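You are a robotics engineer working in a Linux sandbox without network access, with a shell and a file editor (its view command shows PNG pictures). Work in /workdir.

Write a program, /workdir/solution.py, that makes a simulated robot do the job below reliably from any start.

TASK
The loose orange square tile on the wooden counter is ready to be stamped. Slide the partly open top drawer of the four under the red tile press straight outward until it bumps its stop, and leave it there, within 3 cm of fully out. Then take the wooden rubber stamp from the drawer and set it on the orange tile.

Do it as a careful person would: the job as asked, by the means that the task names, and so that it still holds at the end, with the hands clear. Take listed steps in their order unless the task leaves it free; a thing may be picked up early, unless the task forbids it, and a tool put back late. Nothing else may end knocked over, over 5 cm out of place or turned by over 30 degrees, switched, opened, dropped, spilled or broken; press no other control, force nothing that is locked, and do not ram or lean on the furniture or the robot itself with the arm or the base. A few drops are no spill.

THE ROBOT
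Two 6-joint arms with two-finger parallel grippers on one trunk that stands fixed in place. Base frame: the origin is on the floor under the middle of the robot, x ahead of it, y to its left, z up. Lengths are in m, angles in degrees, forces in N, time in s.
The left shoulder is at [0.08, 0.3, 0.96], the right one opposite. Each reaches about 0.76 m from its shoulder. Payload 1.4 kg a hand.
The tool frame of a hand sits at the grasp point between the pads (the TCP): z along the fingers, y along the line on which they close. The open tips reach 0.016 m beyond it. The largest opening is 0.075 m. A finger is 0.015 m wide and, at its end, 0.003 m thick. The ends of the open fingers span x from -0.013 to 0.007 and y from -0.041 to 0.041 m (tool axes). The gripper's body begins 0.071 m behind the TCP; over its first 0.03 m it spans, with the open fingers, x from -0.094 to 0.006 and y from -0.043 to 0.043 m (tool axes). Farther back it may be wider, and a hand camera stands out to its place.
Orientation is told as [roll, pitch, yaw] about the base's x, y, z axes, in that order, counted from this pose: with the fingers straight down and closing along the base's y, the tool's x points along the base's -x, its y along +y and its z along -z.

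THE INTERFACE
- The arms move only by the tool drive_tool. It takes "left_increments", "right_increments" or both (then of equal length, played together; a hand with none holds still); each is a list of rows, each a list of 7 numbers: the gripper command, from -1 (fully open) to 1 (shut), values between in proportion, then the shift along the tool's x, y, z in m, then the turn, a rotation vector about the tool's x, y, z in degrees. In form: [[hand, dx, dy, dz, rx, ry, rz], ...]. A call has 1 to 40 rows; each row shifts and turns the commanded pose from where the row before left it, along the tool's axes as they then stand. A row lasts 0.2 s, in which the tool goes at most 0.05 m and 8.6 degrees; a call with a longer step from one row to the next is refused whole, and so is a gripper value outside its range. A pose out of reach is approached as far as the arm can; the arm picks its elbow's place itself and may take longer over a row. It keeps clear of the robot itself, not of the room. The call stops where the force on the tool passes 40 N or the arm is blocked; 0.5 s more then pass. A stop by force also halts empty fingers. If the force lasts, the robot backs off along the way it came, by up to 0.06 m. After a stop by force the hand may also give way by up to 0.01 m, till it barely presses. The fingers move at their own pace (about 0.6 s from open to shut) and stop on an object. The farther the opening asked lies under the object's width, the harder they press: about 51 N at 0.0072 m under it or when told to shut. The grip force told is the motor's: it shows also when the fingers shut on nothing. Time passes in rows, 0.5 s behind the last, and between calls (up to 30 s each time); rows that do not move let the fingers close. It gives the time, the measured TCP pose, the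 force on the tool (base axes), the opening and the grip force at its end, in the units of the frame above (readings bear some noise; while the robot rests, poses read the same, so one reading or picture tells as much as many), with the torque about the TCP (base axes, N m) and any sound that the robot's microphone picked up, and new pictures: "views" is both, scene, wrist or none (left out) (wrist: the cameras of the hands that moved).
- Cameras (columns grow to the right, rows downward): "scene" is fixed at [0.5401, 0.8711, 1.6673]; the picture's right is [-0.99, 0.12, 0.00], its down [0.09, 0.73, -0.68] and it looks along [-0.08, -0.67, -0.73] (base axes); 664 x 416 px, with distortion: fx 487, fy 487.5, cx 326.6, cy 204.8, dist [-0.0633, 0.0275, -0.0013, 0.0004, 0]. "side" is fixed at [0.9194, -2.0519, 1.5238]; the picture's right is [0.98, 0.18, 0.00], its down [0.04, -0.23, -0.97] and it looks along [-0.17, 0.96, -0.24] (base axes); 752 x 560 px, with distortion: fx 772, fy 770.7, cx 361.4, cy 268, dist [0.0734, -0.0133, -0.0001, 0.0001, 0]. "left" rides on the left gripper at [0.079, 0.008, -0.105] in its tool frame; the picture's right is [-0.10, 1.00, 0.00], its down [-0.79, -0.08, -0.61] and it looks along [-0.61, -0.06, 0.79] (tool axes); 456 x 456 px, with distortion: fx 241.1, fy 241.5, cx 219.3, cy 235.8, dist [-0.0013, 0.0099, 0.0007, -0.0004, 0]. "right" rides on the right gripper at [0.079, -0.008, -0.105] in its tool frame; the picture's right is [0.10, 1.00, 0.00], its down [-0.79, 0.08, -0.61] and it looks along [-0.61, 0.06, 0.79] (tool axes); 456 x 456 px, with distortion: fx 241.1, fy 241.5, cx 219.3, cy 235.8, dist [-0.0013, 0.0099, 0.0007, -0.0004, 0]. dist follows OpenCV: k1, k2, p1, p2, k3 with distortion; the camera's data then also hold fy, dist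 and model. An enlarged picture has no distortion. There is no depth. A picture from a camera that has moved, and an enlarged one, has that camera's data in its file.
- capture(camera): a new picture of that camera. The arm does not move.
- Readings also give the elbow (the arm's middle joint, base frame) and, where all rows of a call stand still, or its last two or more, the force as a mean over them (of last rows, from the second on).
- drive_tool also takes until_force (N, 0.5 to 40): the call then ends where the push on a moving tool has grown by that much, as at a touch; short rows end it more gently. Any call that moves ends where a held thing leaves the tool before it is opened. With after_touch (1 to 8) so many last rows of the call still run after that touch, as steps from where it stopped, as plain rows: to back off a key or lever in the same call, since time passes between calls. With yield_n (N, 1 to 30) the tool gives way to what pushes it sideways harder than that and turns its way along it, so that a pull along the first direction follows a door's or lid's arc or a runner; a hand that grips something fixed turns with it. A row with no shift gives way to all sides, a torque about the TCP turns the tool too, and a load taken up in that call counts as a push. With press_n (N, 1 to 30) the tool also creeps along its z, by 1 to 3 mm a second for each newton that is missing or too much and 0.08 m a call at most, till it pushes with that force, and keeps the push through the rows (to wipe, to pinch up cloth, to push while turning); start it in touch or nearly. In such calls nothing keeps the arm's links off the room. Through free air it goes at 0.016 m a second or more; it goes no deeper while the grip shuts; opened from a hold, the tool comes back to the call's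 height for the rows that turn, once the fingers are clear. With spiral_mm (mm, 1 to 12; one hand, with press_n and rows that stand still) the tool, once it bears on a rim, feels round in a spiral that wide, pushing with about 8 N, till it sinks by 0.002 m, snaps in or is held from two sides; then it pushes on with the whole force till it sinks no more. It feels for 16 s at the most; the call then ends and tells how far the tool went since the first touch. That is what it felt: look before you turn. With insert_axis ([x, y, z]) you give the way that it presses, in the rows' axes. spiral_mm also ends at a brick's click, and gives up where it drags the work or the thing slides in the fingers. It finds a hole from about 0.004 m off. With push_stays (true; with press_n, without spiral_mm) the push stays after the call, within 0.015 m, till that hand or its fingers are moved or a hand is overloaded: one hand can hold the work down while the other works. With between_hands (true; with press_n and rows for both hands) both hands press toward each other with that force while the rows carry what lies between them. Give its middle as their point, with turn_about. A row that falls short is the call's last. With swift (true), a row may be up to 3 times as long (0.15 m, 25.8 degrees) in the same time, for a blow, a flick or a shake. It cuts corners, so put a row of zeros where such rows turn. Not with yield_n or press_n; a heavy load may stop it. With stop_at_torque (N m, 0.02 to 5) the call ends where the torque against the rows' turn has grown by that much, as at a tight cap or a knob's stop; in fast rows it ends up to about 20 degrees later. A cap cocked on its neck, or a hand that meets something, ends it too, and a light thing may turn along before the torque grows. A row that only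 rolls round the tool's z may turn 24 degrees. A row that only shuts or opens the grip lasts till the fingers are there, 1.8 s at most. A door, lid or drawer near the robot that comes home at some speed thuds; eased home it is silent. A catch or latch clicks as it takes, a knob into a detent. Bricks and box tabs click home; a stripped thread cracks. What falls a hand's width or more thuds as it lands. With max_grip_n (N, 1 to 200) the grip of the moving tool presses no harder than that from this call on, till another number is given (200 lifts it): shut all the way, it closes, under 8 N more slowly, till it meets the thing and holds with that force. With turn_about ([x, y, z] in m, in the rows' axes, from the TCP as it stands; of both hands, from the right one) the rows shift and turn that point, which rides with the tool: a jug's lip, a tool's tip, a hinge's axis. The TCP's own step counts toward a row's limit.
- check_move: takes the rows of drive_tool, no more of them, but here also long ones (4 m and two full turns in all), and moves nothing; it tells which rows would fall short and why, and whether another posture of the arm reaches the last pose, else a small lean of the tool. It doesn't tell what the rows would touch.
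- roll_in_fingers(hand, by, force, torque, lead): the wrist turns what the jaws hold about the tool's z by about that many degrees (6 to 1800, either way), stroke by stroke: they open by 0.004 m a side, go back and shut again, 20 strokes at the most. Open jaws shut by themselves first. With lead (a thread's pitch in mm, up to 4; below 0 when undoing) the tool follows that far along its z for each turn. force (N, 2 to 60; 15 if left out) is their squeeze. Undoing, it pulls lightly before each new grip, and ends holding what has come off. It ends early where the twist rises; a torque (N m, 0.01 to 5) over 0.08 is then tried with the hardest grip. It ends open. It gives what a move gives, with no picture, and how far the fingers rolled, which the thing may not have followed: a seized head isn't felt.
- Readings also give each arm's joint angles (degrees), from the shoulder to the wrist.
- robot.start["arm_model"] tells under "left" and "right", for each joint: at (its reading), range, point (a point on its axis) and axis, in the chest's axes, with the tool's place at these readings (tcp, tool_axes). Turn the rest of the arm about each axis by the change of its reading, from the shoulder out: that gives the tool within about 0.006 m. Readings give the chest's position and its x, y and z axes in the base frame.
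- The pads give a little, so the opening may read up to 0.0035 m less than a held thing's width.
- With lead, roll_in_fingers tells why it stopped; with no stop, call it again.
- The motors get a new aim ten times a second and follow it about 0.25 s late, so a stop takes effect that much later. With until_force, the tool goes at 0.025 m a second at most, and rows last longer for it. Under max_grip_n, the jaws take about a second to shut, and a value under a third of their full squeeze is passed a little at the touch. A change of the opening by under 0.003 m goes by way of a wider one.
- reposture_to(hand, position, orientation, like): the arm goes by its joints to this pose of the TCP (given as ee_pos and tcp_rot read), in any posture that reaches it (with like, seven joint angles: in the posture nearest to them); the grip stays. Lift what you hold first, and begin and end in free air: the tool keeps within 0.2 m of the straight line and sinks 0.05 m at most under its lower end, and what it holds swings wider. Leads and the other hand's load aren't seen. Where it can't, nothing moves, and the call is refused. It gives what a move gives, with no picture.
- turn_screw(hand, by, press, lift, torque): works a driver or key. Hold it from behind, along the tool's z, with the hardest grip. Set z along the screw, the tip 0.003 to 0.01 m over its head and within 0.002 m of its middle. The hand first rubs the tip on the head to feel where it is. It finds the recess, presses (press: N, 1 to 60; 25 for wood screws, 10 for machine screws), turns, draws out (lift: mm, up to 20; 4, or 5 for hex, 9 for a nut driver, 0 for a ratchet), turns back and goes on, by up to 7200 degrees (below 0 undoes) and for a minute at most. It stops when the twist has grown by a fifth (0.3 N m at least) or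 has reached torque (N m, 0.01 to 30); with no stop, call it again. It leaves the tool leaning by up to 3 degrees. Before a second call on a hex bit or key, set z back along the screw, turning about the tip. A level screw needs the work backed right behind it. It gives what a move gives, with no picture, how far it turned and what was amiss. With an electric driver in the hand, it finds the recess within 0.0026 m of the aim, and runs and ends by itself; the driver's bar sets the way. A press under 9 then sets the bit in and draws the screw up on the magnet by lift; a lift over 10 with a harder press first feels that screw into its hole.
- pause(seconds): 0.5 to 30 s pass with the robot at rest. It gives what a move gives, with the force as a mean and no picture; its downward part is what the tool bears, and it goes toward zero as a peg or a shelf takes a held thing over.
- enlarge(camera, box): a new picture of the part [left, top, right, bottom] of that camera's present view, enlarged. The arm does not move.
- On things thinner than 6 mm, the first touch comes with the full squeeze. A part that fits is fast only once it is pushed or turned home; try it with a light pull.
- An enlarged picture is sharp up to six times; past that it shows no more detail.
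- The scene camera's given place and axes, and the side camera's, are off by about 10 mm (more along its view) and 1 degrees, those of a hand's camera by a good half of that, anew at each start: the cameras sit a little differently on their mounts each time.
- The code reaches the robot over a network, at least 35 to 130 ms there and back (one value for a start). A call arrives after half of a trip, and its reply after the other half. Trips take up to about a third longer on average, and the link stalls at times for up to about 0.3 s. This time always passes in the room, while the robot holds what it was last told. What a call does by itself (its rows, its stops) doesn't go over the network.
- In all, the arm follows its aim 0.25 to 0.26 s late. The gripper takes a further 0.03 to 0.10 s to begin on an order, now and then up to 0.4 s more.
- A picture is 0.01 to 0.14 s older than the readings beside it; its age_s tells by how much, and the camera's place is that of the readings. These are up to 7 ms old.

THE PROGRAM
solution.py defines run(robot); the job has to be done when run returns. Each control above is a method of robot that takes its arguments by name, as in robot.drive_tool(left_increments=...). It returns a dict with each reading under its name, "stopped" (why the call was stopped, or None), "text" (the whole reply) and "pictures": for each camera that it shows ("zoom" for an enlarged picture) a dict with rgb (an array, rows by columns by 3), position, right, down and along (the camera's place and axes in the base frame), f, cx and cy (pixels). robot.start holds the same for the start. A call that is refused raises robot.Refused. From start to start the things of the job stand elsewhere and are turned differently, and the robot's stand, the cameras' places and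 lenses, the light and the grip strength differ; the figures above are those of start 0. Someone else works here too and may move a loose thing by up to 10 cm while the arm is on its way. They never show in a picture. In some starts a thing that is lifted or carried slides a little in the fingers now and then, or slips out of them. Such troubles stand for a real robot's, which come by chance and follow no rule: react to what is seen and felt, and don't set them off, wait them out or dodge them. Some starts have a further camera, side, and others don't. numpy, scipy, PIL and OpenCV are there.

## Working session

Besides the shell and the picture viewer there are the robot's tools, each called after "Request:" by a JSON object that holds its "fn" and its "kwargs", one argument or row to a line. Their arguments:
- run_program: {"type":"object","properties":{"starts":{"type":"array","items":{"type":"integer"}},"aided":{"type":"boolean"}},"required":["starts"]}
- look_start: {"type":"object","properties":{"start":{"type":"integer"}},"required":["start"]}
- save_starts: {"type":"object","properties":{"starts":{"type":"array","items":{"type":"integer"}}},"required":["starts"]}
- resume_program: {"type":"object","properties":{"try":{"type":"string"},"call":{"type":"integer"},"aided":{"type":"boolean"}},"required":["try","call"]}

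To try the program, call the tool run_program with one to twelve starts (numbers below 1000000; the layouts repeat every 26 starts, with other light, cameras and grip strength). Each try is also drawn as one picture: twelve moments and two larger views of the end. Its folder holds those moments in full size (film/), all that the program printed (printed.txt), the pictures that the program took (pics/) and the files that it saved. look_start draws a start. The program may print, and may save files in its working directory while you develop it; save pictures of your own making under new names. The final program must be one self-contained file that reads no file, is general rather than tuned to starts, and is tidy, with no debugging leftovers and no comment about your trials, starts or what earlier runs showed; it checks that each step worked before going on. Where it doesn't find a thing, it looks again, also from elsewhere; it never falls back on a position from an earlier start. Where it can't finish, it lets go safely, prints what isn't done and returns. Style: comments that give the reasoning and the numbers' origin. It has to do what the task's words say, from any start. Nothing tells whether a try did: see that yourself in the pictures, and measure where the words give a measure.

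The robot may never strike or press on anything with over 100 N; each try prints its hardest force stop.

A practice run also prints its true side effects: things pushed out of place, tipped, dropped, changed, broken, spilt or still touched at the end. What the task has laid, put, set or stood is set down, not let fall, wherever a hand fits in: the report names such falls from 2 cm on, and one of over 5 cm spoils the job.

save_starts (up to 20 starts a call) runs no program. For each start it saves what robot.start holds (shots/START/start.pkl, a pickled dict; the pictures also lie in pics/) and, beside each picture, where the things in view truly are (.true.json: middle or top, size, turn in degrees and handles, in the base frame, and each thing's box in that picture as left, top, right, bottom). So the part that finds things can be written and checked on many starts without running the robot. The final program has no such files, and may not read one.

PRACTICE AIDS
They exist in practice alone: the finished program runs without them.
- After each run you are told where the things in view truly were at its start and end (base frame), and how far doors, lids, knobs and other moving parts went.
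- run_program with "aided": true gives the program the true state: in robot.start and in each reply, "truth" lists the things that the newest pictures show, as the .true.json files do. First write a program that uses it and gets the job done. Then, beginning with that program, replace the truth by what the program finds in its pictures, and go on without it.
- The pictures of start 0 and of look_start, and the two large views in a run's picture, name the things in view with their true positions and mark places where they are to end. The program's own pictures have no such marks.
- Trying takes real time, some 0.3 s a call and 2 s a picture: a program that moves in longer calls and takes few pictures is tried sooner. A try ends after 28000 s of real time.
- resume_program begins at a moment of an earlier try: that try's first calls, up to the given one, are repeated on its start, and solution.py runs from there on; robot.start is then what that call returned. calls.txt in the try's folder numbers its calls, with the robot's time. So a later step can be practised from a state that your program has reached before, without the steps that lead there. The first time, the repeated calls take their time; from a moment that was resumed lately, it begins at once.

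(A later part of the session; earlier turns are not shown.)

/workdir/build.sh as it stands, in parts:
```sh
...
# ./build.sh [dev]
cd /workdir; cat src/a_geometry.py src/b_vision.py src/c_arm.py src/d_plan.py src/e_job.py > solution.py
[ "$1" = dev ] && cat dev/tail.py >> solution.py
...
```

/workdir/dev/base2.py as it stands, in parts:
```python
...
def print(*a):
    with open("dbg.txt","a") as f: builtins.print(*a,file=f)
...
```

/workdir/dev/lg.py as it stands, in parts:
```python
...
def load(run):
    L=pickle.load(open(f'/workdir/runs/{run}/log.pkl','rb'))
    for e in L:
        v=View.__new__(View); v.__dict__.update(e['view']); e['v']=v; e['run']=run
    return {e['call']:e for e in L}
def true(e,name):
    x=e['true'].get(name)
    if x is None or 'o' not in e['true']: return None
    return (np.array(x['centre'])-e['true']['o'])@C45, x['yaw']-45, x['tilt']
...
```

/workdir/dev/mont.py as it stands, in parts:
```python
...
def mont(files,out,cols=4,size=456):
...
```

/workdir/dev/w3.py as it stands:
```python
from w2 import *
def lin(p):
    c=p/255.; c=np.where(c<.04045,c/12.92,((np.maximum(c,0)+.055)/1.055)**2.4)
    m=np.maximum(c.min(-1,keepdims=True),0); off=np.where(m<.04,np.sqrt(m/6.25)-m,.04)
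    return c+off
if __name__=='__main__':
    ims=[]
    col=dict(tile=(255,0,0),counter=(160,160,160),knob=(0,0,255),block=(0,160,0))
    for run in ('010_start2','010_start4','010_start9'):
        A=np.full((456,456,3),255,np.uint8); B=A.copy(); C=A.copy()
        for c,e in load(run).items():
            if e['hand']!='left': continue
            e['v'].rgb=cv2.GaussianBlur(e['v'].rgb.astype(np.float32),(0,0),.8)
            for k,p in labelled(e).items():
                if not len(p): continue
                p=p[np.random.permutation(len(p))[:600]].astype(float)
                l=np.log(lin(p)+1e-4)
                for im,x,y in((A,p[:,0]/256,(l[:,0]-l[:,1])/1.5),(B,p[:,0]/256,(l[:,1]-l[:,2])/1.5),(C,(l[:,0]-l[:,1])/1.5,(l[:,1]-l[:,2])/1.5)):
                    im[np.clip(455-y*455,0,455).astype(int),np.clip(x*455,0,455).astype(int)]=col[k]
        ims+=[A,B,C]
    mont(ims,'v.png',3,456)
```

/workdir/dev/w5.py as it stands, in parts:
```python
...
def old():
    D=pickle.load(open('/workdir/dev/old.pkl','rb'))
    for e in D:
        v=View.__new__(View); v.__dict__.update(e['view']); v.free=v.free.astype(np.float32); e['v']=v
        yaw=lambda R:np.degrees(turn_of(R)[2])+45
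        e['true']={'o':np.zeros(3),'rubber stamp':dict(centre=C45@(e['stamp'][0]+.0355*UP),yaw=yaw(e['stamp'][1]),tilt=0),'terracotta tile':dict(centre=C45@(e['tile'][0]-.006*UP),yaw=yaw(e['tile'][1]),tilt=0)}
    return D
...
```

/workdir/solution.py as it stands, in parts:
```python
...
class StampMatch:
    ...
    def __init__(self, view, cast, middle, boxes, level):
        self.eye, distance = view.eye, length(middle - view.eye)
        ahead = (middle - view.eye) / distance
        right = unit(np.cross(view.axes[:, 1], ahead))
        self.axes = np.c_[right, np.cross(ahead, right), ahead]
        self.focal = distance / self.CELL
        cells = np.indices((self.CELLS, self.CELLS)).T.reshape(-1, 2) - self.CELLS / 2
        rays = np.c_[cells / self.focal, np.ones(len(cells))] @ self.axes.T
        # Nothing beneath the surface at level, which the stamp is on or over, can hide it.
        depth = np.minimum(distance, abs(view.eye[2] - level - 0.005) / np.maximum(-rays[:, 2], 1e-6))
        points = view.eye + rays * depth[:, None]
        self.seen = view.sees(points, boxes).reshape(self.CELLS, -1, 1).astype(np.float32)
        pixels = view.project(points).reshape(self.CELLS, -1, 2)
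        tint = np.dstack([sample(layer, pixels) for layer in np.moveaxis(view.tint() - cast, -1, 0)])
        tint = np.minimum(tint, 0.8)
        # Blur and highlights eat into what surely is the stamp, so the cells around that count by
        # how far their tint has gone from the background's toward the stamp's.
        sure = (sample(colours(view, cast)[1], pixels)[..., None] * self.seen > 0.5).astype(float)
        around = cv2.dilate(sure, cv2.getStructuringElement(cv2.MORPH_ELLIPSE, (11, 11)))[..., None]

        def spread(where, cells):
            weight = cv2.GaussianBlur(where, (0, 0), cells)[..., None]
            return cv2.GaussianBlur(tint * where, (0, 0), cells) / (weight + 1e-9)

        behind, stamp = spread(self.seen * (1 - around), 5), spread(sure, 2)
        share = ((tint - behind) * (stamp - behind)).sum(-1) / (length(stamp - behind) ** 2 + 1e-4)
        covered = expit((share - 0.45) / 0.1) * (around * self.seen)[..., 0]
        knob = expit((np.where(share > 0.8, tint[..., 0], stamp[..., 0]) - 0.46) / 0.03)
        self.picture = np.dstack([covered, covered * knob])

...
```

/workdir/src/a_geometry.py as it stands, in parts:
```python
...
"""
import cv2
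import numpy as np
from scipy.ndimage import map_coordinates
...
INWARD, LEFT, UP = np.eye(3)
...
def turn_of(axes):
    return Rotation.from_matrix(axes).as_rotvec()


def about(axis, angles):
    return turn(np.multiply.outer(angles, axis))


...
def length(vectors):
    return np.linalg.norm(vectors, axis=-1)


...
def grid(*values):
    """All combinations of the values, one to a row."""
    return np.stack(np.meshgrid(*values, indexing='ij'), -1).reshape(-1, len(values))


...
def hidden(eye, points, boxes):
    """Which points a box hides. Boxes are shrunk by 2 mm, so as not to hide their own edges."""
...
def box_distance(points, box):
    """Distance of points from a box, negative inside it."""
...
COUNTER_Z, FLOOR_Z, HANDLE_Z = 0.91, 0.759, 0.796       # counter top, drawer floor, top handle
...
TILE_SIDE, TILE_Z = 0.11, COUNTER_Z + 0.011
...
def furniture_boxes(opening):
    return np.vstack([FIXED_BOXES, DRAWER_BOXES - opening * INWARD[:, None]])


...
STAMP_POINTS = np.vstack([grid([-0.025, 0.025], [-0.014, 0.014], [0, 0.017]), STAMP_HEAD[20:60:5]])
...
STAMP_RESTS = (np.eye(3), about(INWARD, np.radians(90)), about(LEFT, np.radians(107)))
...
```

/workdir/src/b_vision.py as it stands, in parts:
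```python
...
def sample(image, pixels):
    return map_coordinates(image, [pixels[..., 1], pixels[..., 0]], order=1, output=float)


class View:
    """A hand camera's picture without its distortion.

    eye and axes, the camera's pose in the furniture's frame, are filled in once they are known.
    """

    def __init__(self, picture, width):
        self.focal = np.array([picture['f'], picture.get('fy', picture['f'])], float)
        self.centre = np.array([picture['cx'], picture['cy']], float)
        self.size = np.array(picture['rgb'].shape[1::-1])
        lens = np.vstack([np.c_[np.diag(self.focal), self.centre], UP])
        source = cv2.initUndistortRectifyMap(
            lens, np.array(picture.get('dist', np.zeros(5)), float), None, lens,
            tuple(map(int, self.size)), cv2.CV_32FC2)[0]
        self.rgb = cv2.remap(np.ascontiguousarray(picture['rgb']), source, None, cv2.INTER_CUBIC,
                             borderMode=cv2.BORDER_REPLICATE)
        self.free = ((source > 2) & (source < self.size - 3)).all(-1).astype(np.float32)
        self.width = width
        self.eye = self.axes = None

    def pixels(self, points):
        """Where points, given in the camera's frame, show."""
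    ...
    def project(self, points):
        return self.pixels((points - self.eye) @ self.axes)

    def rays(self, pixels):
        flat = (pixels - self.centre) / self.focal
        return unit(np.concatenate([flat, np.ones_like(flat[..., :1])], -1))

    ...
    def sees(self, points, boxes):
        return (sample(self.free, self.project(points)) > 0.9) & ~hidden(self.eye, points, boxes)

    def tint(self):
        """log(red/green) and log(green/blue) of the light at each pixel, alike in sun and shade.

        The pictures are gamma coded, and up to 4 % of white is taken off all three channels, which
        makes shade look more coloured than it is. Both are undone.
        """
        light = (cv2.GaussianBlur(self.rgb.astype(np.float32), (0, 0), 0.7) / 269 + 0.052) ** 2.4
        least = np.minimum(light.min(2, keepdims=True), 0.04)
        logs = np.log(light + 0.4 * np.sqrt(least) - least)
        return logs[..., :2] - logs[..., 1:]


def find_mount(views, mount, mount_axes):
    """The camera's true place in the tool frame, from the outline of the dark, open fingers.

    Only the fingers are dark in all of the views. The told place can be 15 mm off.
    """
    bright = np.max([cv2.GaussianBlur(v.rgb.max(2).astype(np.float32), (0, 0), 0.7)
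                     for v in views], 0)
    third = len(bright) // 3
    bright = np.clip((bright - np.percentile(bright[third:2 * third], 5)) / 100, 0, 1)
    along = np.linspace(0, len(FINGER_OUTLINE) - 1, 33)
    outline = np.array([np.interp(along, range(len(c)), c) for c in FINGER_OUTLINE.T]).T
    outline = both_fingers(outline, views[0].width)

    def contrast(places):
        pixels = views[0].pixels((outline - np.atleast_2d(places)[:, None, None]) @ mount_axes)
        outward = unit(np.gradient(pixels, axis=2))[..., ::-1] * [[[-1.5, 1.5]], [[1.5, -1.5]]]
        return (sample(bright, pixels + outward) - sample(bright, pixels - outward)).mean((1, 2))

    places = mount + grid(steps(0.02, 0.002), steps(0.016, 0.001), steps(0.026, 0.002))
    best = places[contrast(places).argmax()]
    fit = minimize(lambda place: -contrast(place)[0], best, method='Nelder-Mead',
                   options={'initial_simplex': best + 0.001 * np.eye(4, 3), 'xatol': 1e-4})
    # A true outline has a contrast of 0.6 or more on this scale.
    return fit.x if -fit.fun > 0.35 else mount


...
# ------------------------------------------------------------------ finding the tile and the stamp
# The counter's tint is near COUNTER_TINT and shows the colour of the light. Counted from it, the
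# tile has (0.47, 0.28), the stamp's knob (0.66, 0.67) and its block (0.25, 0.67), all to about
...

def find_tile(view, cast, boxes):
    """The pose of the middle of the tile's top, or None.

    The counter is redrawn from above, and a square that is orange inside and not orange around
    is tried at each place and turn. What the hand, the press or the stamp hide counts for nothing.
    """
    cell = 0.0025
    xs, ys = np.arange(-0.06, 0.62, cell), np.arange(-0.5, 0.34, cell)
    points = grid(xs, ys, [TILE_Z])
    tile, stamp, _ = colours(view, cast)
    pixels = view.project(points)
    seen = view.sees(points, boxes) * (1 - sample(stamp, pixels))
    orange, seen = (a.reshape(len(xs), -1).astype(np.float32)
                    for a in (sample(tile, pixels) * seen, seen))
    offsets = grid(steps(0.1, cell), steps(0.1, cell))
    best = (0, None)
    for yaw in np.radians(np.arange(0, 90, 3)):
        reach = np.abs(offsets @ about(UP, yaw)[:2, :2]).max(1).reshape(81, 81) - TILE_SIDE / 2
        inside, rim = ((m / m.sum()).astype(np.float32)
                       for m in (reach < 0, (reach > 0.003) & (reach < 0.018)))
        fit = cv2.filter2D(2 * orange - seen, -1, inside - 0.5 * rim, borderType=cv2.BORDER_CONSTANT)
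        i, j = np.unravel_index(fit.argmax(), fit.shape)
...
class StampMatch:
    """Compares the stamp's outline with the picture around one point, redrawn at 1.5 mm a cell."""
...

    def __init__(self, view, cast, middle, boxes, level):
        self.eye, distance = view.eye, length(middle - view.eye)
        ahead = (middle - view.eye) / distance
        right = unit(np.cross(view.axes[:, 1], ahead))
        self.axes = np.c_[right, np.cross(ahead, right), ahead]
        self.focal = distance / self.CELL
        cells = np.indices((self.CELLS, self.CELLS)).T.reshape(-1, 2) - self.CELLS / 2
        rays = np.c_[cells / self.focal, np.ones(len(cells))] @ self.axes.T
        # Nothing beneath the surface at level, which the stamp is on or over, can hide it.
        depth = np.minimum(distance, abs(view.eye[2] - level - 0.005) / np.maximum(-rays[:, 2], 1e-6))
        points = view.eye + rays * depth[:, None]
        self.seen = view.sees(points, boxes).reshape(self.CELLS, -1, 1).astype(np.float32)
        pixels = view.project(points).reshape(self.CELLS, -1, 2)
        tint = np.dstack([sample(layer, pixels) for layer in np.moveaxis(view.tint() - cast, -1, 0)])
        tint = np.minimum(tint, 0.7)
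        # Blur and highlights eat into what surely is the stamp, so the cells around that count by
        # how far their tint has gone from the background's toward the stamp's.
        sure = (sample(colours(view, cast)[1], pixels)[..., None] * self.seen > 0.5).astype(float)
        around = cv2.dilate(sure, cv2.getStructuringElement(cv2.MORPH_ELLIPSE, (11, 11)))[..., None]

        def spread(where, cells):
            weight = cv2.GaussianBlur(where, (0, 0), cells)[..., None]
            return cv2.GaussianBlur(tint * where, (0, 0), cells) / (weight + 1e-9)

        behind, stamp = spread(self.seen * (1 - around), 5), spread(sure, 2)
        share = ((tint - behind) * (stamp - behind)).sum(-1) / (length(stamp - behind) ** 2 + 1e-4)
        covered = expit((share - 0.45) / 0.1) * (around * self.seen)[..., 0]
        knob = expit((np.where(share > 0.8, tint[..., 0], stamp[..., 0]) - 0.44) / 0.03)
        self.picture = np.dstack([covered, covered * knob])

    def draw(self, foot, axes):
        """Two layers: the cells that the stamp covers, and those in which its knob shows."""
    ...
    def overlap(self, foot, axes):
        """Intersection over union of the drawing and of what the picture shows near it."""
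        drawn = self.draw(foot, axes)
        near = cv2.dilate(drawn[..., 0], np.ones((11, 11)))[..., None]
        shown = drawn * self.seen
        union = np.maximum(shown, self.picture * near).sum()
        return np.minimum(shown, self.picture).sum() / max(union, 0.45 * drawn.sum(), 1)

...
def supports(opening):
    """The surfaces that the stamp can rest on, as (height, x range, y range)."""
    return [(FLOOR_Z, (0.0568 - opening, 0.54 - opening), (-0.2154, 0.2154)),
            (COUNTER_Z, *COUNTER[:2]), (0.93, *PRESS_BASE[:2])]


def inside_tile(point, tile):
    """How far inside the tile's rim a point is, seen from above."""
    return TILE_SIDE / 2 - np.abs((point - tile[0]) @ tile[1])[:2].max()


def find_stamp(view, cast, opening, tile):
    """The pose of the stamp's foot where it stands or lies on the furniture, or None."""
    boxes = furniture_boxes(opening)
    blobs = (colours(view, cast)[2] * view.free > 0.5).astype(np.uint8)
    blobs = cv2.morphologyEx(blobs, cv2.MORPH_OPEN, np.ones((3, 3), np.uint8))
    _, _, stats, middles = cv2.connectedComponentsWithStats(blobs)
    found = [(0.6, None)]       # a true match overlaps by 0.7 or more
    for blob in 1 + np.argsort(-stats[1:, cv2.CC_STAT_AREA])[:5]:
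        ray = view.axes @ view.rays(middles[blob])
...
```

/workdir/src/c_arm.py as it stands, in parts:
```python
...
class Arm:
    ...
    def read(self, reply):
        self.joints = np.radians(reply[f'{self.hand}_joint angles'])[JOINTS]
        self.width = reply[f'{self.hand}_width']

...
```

View /workdir/dev/v.png

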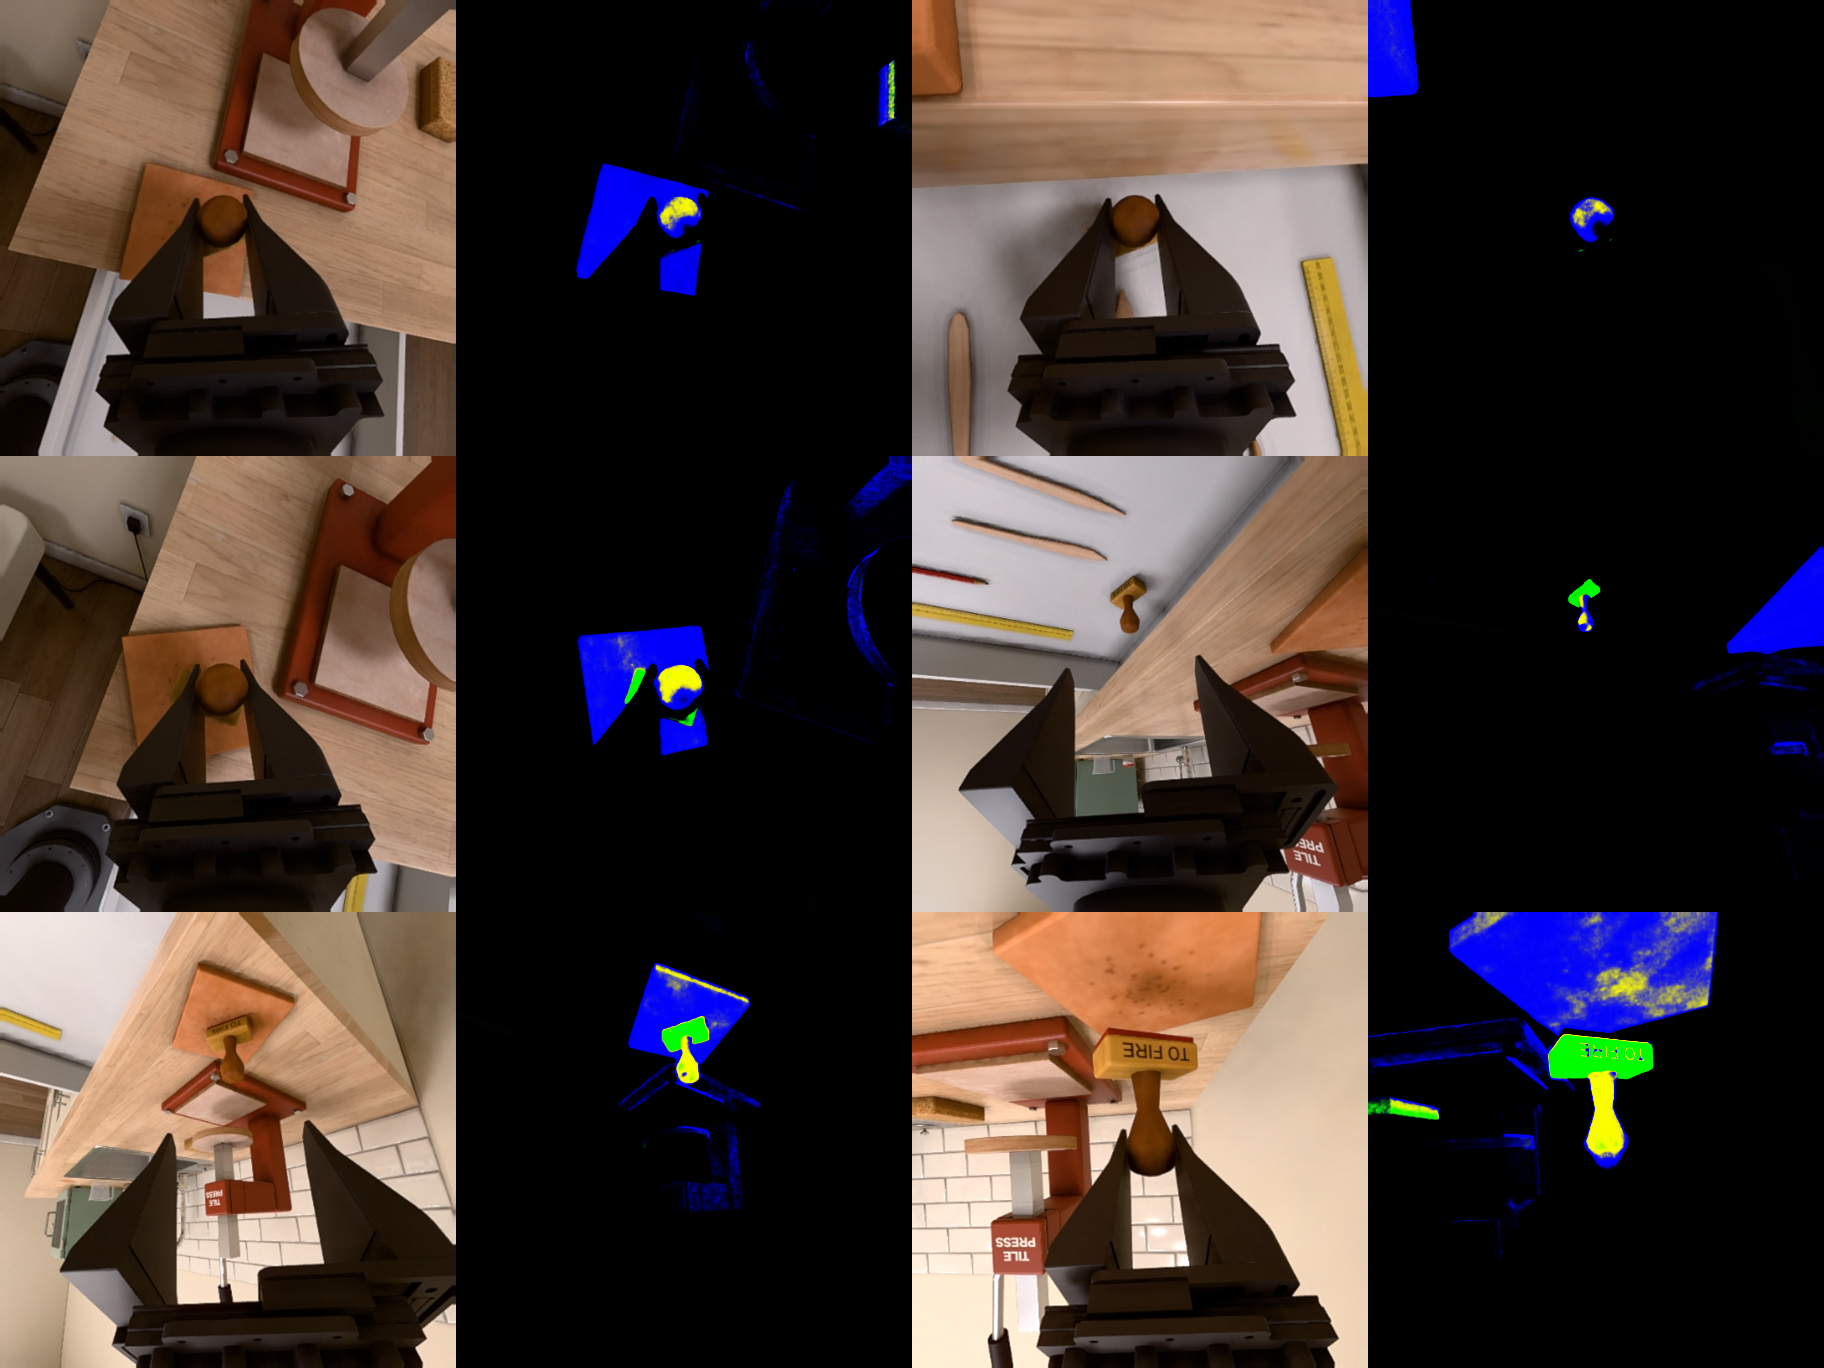

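```bash
cd /workdir && python - <<'EOF'
import re
p='src/b_vision.py'; s=open(p).read()
a=s.index("    def tint(self):"); b=s.index("def find_mount")
s=s[:a]+'''    def tints(self):
        """log(red/green) and log(green/blue) of each pixel: as shown, and of the light itself.

        The pictures are gamma coded, and up to 4 % of white is taken off all three channels. So
        dark things are shown in deep colours, while the light's own tint is alike in sun and shade.
        """
        shown = cv2.GaussianBlur(self.rgb.astype(np.float32), (0, 0), 0.6)
        light = (shown / 269 + 0.052) ** 2.4
        least = np.minimum(light.min(2, keepdims=True), 0.04)
        light += 0.4 * np.sqrt(least) - least
        return -np.diff(np.log(shown + 4)) - self.cast / 2.25, -np.diff(np.log(light)) - self.cast


'''+s[b:]
s=s.replace("""        self.eye = self.axes = None
""","""        self.eye = self.axes = None
        self.cast = np.zeros(2)     # what this camera and the lamps add to every tint
""")
a=s.index("# The counter's tint is near"); b=s.index("def find_tile")
s=s[:a]+'''# Tints under white light, to about 0.05:   counter       tile          stamp's block its knob
#   of the light                            (0.36, 0.42)  (0.83, 0.7)   (0.61, 1.1)   (1.02, 1.1)
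#   as shown, where well lit                (0.18, 0.22)  (0.44, 0.48)  (0.33, 0.9)   (0.61, 1.8)
# The ruler has less red than the block; the press and the pencil have more than the knob.

def colour_cast(view, boxes):
    """How far this camera's tints are from those under white light, going by the counter."""
    points = grid(np.arange(0.01, 0.6, 0.01), np.arange(-0.3, 0.28, 0.01), [COUNTER_Z])
    pixels = view.project(points[view.sees(points, boxes)]).astype(int)
    if len(pixels) < 500:
        return None
    return np.median(view.tints()[1][pixels[:, 1], pixels[:, 0]], 0) - [0.36, 0.42]


def within(values, low, high, softness=0.03):
    return expit((values - low) / softness) * expit((high - values) / softness)


class Colours:
    """How much each pixel of a view looks like each thing, from 0 to 1."""

    def __init__(self, view):
        self.shown, light = view.tints()
        red, yellow = np.moveaxis(light, -1, 0)
        self.block = expit((yellow - red - 0.22) / 0.04) * within(red, 0.46, 1) * within(yellow, 0.85, 3)
        self.orange = within(red, 0.66, 1.3) * within(yellow, 0.52, 3) * (1 - self.block)
        self.tile = self.orange * within(yellow, 0.52, 0.93)
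        # The knob has the tile's hue and glints; what sets it off is that it is dark.
        red, yellow = np.moveaxis(self.shown, -1, 0)
        self.stamp = expit((yellow - red - 0.25) / 0.05) * within(red, 0.2, 0.85)
        self.knob = self.stamp * self.orange


'''+s[b:]
s=s.replace("def find_tile(view, cast, boxes):","def find_tile(view, boxes):")
s=s.replace("""    tile, stamp, _ = colours(view, cast)
    pixels = view.project(points)
    seen = view.sees(points, boxes) * (1 - sample(stamp, pixels))
    orange, seen = (a.reshape(len(xs), -1).astype(np.float32)
                    for a in (sample(tile, pixels) * seen, seen))""","""    colours, pixels = Colours(view), view.project(points)
    seen = view.sees(points, boxes) * (1 - sample(colours.block, pixels))
    orange, seen = (a.reshape(len(xs), -1).astype(np.float32)
                    for a in (sample(colours.orange, pixels) * seen, seen))""")
s=s.replace("def __init__(self, view, cast, middle, boxes, level):","def __init__(self, view, colours, middle, boxes, level):")
a=s.index("        tint = np.dstack([sample(layer"); b=s.index("        def spread")
s=s[:a]+'''        tint = np.dstack([sample(layer, pixels) for layer in np.moveaxis(colours.shown, -1, 0)])
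        tint = np.minimum(tint, 0.8)
        # Shade on the tile looks like the knob, and so do glints like the tile, but they are narrow.
        tile = cv2.morphologyEx(sample(colours.tile, pixels), cv2.MORPH_OPEN, disc(9))
        other = self.seen * (tile < 0.5)[..., None]
        # Blur and glints eat into what surely is the stamp, so the cells around that count by how
        # far their tint has gone from the background's toward the stamp's.
        sure = (sample(colours.stamp, pixels)[..., None] * other > 0.5).astype(float)
        around = cv2.dilate(sure, disc(11))[..., None]

'''+s[b:]
s=s.replace("(around * self.seen)[..., 0]","(around * other)[..., 0]")
s=s.replace("stamp[..., 0]) - 0.44) / 0.03)","stamp[..., 0]) - 0.46) / 0.03)")
s=s.replace('''class View:
''','''def disc(size):
    return cv2.getStructuringElement(cv2.MORPH_ELLIPSE, (size, size))


class View:
''')
a=s.index("def find_stamp(")
s=s[:a]+'''def blobs(likeness, free):
    """The middles and areas, in pixels, of the four largest patches."""
    mask = cv2.morphologyEx((likeness * free > 0.5).astype(np.uint8), cv2.MORPH_OPEN, disc(3))
    _, _, stats, middles = cv2.connectedComponentsWithStats(mask)
    return sorted(zip(middles[1:], stats[1:, cv2.CC_STAT_AREA]), key=lambda blob: -blob[1])[:4]


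def find_stamp(view, opening, tile):
    """The pose of the stamp's foot where it stands or lies on the furniture, or None."""
    boxes, colours = furniture_boxes(opening), Colours(view)
    # The middle of the block's patch lies 10 mm up the stamp, that of the knob's 48 mm.
    patches = [(up, *blob) for up, likeness in ((0.01, colours.block), (0.048, colours.knob))
               for blob in blobs(likeness, view.free)]
    found = [(0.6, None)]       # a true match overlaps by 0.7 or more
    for (up, pixel, area), (level, xs, ys), rest in product(patches, supports(opening), STAMP_RESTS):
        ray = view.axes @ view.rays(pixel)
        height = up * rest[2, 2] - (STAMP_POINTS @ rest[2]).min()
        for level in (TILE_Z, level) if tile and level == COUNTER_Z else (level,):
            distance = (level + height - view.eye[2]) / min(ray[2], -1e-6)
            middle = view.eye + distance * ray
            if level == TILE_Z and inside_tile(middle, tile) > -0.005:
                break
        # Either part shows 5 to 20 square centimetres, less if it is partly hidden.
        if (distance < 0.05 or not 1.5e-4 < area * (distance / view.focal[0]) ** 2 < 30e-4
                or box_distance(middle, (xs, ys, (0, 2))) > 0.03):
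            continue
        match = StampMatch(view, colours, middle + (0.035 - up) * rest[2, 2] * UP, boxes, level)
        poses = [(middle - up * axes[:, 2], axes)
                 for axes in about(UP, np.radians(np.arange(0, 360, 15))) @ rest]
        overlaps = [match.overlap(*pose) for pose in poses]
        if max(overlaps) > 0.35:
            found.append(match.fit(*poses[np.argmax(overlaps)], (0.02, 0.02, 1e-4, 0.005, 0.005, 1)))
    return max(found, key=lambda one: one[0])[1]
'''
open(p,'w').write(s)
p='src/a_geometry.py'; s=open(p).read()
s=s.replace('import cv2\n','from itertools import product\n\nimport cv2\n')
open(p,'w').write(s)
EOF
cd dev && cat > w6.py <<'EOF'
from w5 import *
import time
def setcast(es):
    c={}
    for e in es:
        v=e['v']; h=e.get('hand') or e['tag'][0]; v.cast=np.zeros(2)
        if c.get(h) is None: c[h]=colour_cast(v,furniture_boxes(e['opening']))
        if c[h] is not None: v.cast=c[h]
S={}
_fit=StampMatch.fit
def fit(s,*a,**k):
    r=_fit(s,*a,**k); S.setdefault('all',[]).append((r[0],r[1],s)); return r
StampMatch.fit=fit
def show(m,pose):
    p=m.picture; d=m.draw(*pose)
    im=np.dstack([.25*(1-m.seen[...,0]),p[...,0]*.8,p[...,1]*.8]); im=cv2.resize((im*255).astype(np.uint8),(300,300),interpolation=cv2.INTER_NEAREST)
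    for i,c in ((0,(255,255,255)),(1,(255,0,255))):
        cs=cv2.findContours((cv2.resize(d[...,i],(300,300))>.5).astype(np.uint8),cv2.RETR_LIST,cv2.CHAIN_APPROX_NONE)[0]; cv2.drawContours(im,cs,-1,c,1)
    return im
def test(e,ims=None):
    v=e['v']; B=furniture_boxes(e['opening']); t=find_tile(v,B); tt=true(e,'terracotta tile')
    txt=' T'+('None' if t is None else str(((t[0]-tt[0])[:2]*1000).round().astype(int)))
    if e['opening']>.4 and e.get('load') is None:
        S['all']=[]; t0=time.time(); r=find_stamp(v,e['opening'],(tt[0],about(UP,np.radians(tt[1])))); ts=true(e,'rubber stamp')
        ov=sorted(S['all'],key=lambda x:-x[0]); wrong=[o for o,p,m in ov if p[1][2,2]<.9 or length(p[0]+.0355*UP-ts[0])>.02]
        txt+=' S'+('None' if r is None else str(((r[0]+.0355*r[1][:,2]-ts[0])*1000).round().astype(int))+'%d'%((np.degrees(turn_of(r[1])[2])-ts[1]+90)%180-90)+('' if r[1][2,2]>.9 else 'LYING'))
        txt+=' %.2f/%.2f %.1fs'%(ov[0][0] if ov else 0,max(wrong+[0]),time.time()-t0)
        if ims is not None and ov: ims.append(show(ov[0][2],ov[0][1]))
    return txt
if __name__=='__main__':
    D=old()
    for s in sorted({e['s'] for e in D}):
        es=[e for e in D if e['s']==s]; setcast(es)
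        print(s,*('|'+e['tag']+test(e) for e in es if e['tag']!='R1'))
    ims=[]
    for run in ('010_start2','010_start4','010_start9'):
        L=load(run); setcast(L.values())
        for c,e in L.items():
            if e['hand']=='left': print(run,c,test(e,ims))
    mont(ims,'v.png',6,300)
EOF
python w6.py
```

```text
0 |L1 T[-4  1] |L2 T[-4 -4] S[ 1 -4  0]0 0.86/0.60 0.7s |L3 T[-16 -14] S[ 2 -5  0]-2 0.88/0.66 0.6s |R6 T[-31 -14] S[4 1 0]2 0.82/0.55 0.5s
1 |L1 T[-5  1] |L2 T[-7  1] S[ 1 -3  0]2 0.88/0.64 0.6s |L3 TNone S[ 2 -3  0]1 0.90/0.63 0.5s |R6 T[-2 -7] S[3 1 0]-5 0.84/0.52 0.7s
3 |L1 T[-4  2] |L2 T[-6  0] S[ 2 -1  0]0 0.71/0.61 0.6s |L3 T[-24  -5] S[ 4 -3  0]0 0.91/0.67 0.5s |R6 TNone S[5 0 0]-7 0.73/0.48 0.5s
4 |L1 T[-3  1] |L2 T[-5  1] S[ 3 -5  0]1 0.87/0.60 0.5s |L3 T[-18  -6] S[ 1 -6  0]0 0.91/0.59 0.5s |R6 T[-25 -11] S[6 0 0]-1 0.84/0.55 0.5s
8 |L1 T[-4  2] |L2 T[-7  2] S[ 1 -2  0]-2 0.65/0.51 0.6s |L3 T[ 6 -8] S[ 0 -5  0]0 0.89/0.61 0.6s |R6 TNone S[3 1 0]-1 0.81/0.56 0.4s
10 |L1 T[-3  3] |L2 T[-6 -2] S[ 2 -3  0]0 0.92/0.68 0.7s |L3 T[-21  -9] S[ 1 -3  0]0 0.92/0.70 0.9s |R6 T[-26  -9] S[2 0 0]0 0.87/0.68 0.6s
11 |L1 T[-5  3] |L2 T[-5 -2] S[ 1 -3  0]4 0.73/0.52 0.6s |L3 T[-20  -7] S[ 2 -3  0]0 0.91/0.76 0.5s |R6 T[-25 -10] S[4 1 0]-8 0.76/0.69 0.4s
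12 |L1 T[-5  6] |L2 T[-5  1] S[ 2 -3  0]0 0.89/0.79 0.6s |L3 T[-22   6] S[ 1 -2  0]0 0.92/0.65 0.6s |R6 T[-22   1] S[4 0 0]-1 0.84/0.52 0.5s
13 |L1 T[-2  2] |L2 T[-5  0] S[ 2 -4  0]-1 0.91/0.58 0.7s |L3 T[-17  -8] S[ 2 -4  0]0 0.91/0.62 0.6s |R6 T[-22 -10] S[3 0 0]0 0.79/0.58 0.5s
14 |L1 T[-2  1] |L2 T[-2 -4] S[ 1 -4  0]1 0.87/0.68 0.4s |L3 T[ -9 -14] S[ 1 -4  0]0 0.91/0.68 0.6s |R6 T[-29 -14] S[4 1 0]-3 0.79/0.55 0.6s
15 |L1 T[-7  5] |L2 T[-7 -2] S[ 2 -3  0]0 0.91/0.77 0.9s |L3 T[-32 -10] S[ 1 -3  0]0 0.91/0.65 0.7s |R6 T[-32 -10] S[ 4 -1  0]-6 0.81/0.45 0.4s
17 |L1 T[-3 -1] |L2 T[-5 -1] S[ 3 -4  0]-3 0.81/0.61 0.6s |L3 T[-15  -8] S[ 3 -3  0]-1 0.86/0.63 0.6s |R6 TNone S[5 1 0]0 0.64/0.56 0.2s
18 |L1 T[-4  1] |L2 T[-4  1] S[ 2 -3  0]0 0.87/0.67 0.6s |L3 T[-2 -9] S[ 0 -4  0]1 0.92/0.67 0.9s |R6 T[-24 -11] S[4 1 0]-8 0.77/0.48 0.4s
19 |L1 T[-4  2] |L2 T[-7  0] S[ 2 -3  0]0 0.91/0.80 0.5s |L3 T[1 0] S[ 1 -3  0]0 0.90/0.61 0.6s |R6 T[-27  -5] S[3 0 0]-2 0.88/0.66 0.5s
20 |L1 TNone |L2 T[-5  6] S[ 2 -3  0]0 0.88/0.79 0.7s |L3 T[-22  -2] S[ 0 -4  0]-1 0.90/0.60 0.7s |R6 TNone S[1 0 0]-5 0.83/0.64 0.5s
22 |L1 T[-2  7] |L2 T[-5  5] S[ 2 -4  0]0 0.87/0.73 0.5s |L3 TNone S[ 2 -4  0]0 0.89/0.61 0.5s |R6 TNone S[5 0 0]-3 0.83/0.69 0.5s
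23 |L1 T[-2  3] |L2 T[-4 -2] S[ 2 -3  0]0 0.87/0.67 0.6s |L3 T[-17  -2] S[ 0 -3  0]0 0.90/0.60 0.6s |R6 T[-22  -7] S[3 1 0]2 0.86/0.67 0.5s
25 |L1 T[-5  4] |L2 T[-5 -1] S[ 1 -3  0]0 0.87/0.64 0.7s |L3 TNone S[ 1 -3  0]-1 0.90/0.63 1.0s |R6 TNone S[4 0 0]1 0.80/0.69 0.7s
010_start2 9  T[-1  5]
010_start2 27  T[-6  5] S[ 2 -3  0]-2 0.79/0.51 0.4s
010_start2 30  TNone SNone 0.54/0.45 0.3s
010_start2 32  TNone S[8 3 0]-2 0.79/0.59 0.4s
010_start2 41  TNone
010_start2 43  TNone
010_start2 45  T[-1  0]
010_start4 9  T[-3  4]
010_start4 27  TNone S[ 3 -3 -1]1 0.91/0.60 0.5s
010_start4 30  TNone S[2 0 0]1 0.78/0.53 0.4s
010_start4 33  TNone S[5 1 0]1 0.84/0.56 0.4s
010_start4 39  TNone
010_start4 41  T[ 0 -4]
010_start9 9  T[-3  3]
010_start9 27  TNone S[ 1 -3 -1]0 0.92/0.66 0.4s
010_start9 30  TNone S[1 0 0]0 0.87/0.57 0.2s
010_start9 32  TNone S[0 1 0]0 0.78/0.57 0.2s
010_start9 39  TNone
010_start9 41  T[-6 -2]
010_start9 43  T[-6 -2]
010_start9 52  T[-3  1] S[ 1 -6  1]2 0.67/0.57 0.8s
010_start9 54  TNone S[ 11 -59 -12]0LYING 0.61/0.61 0.7s
010_start9 56  TNone S[ 286 -422  -33]1LYING 0.62/0.62 0.2s
010_start9 58  TNone SNone 0.00/0.00 0.0s
010_start9 60  TNone SNone 0.00/0.00 0.0s
010_start9 62  T[-3  1] S[-1 -4  1]1 0.68/0.52 0.5s
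010_start9 64  TNone SNone 0.59/0.59 0.8s
010_start9 66  T[-1  3] S[ 0 -4  1]3 0.67/0.49 0.7s
```

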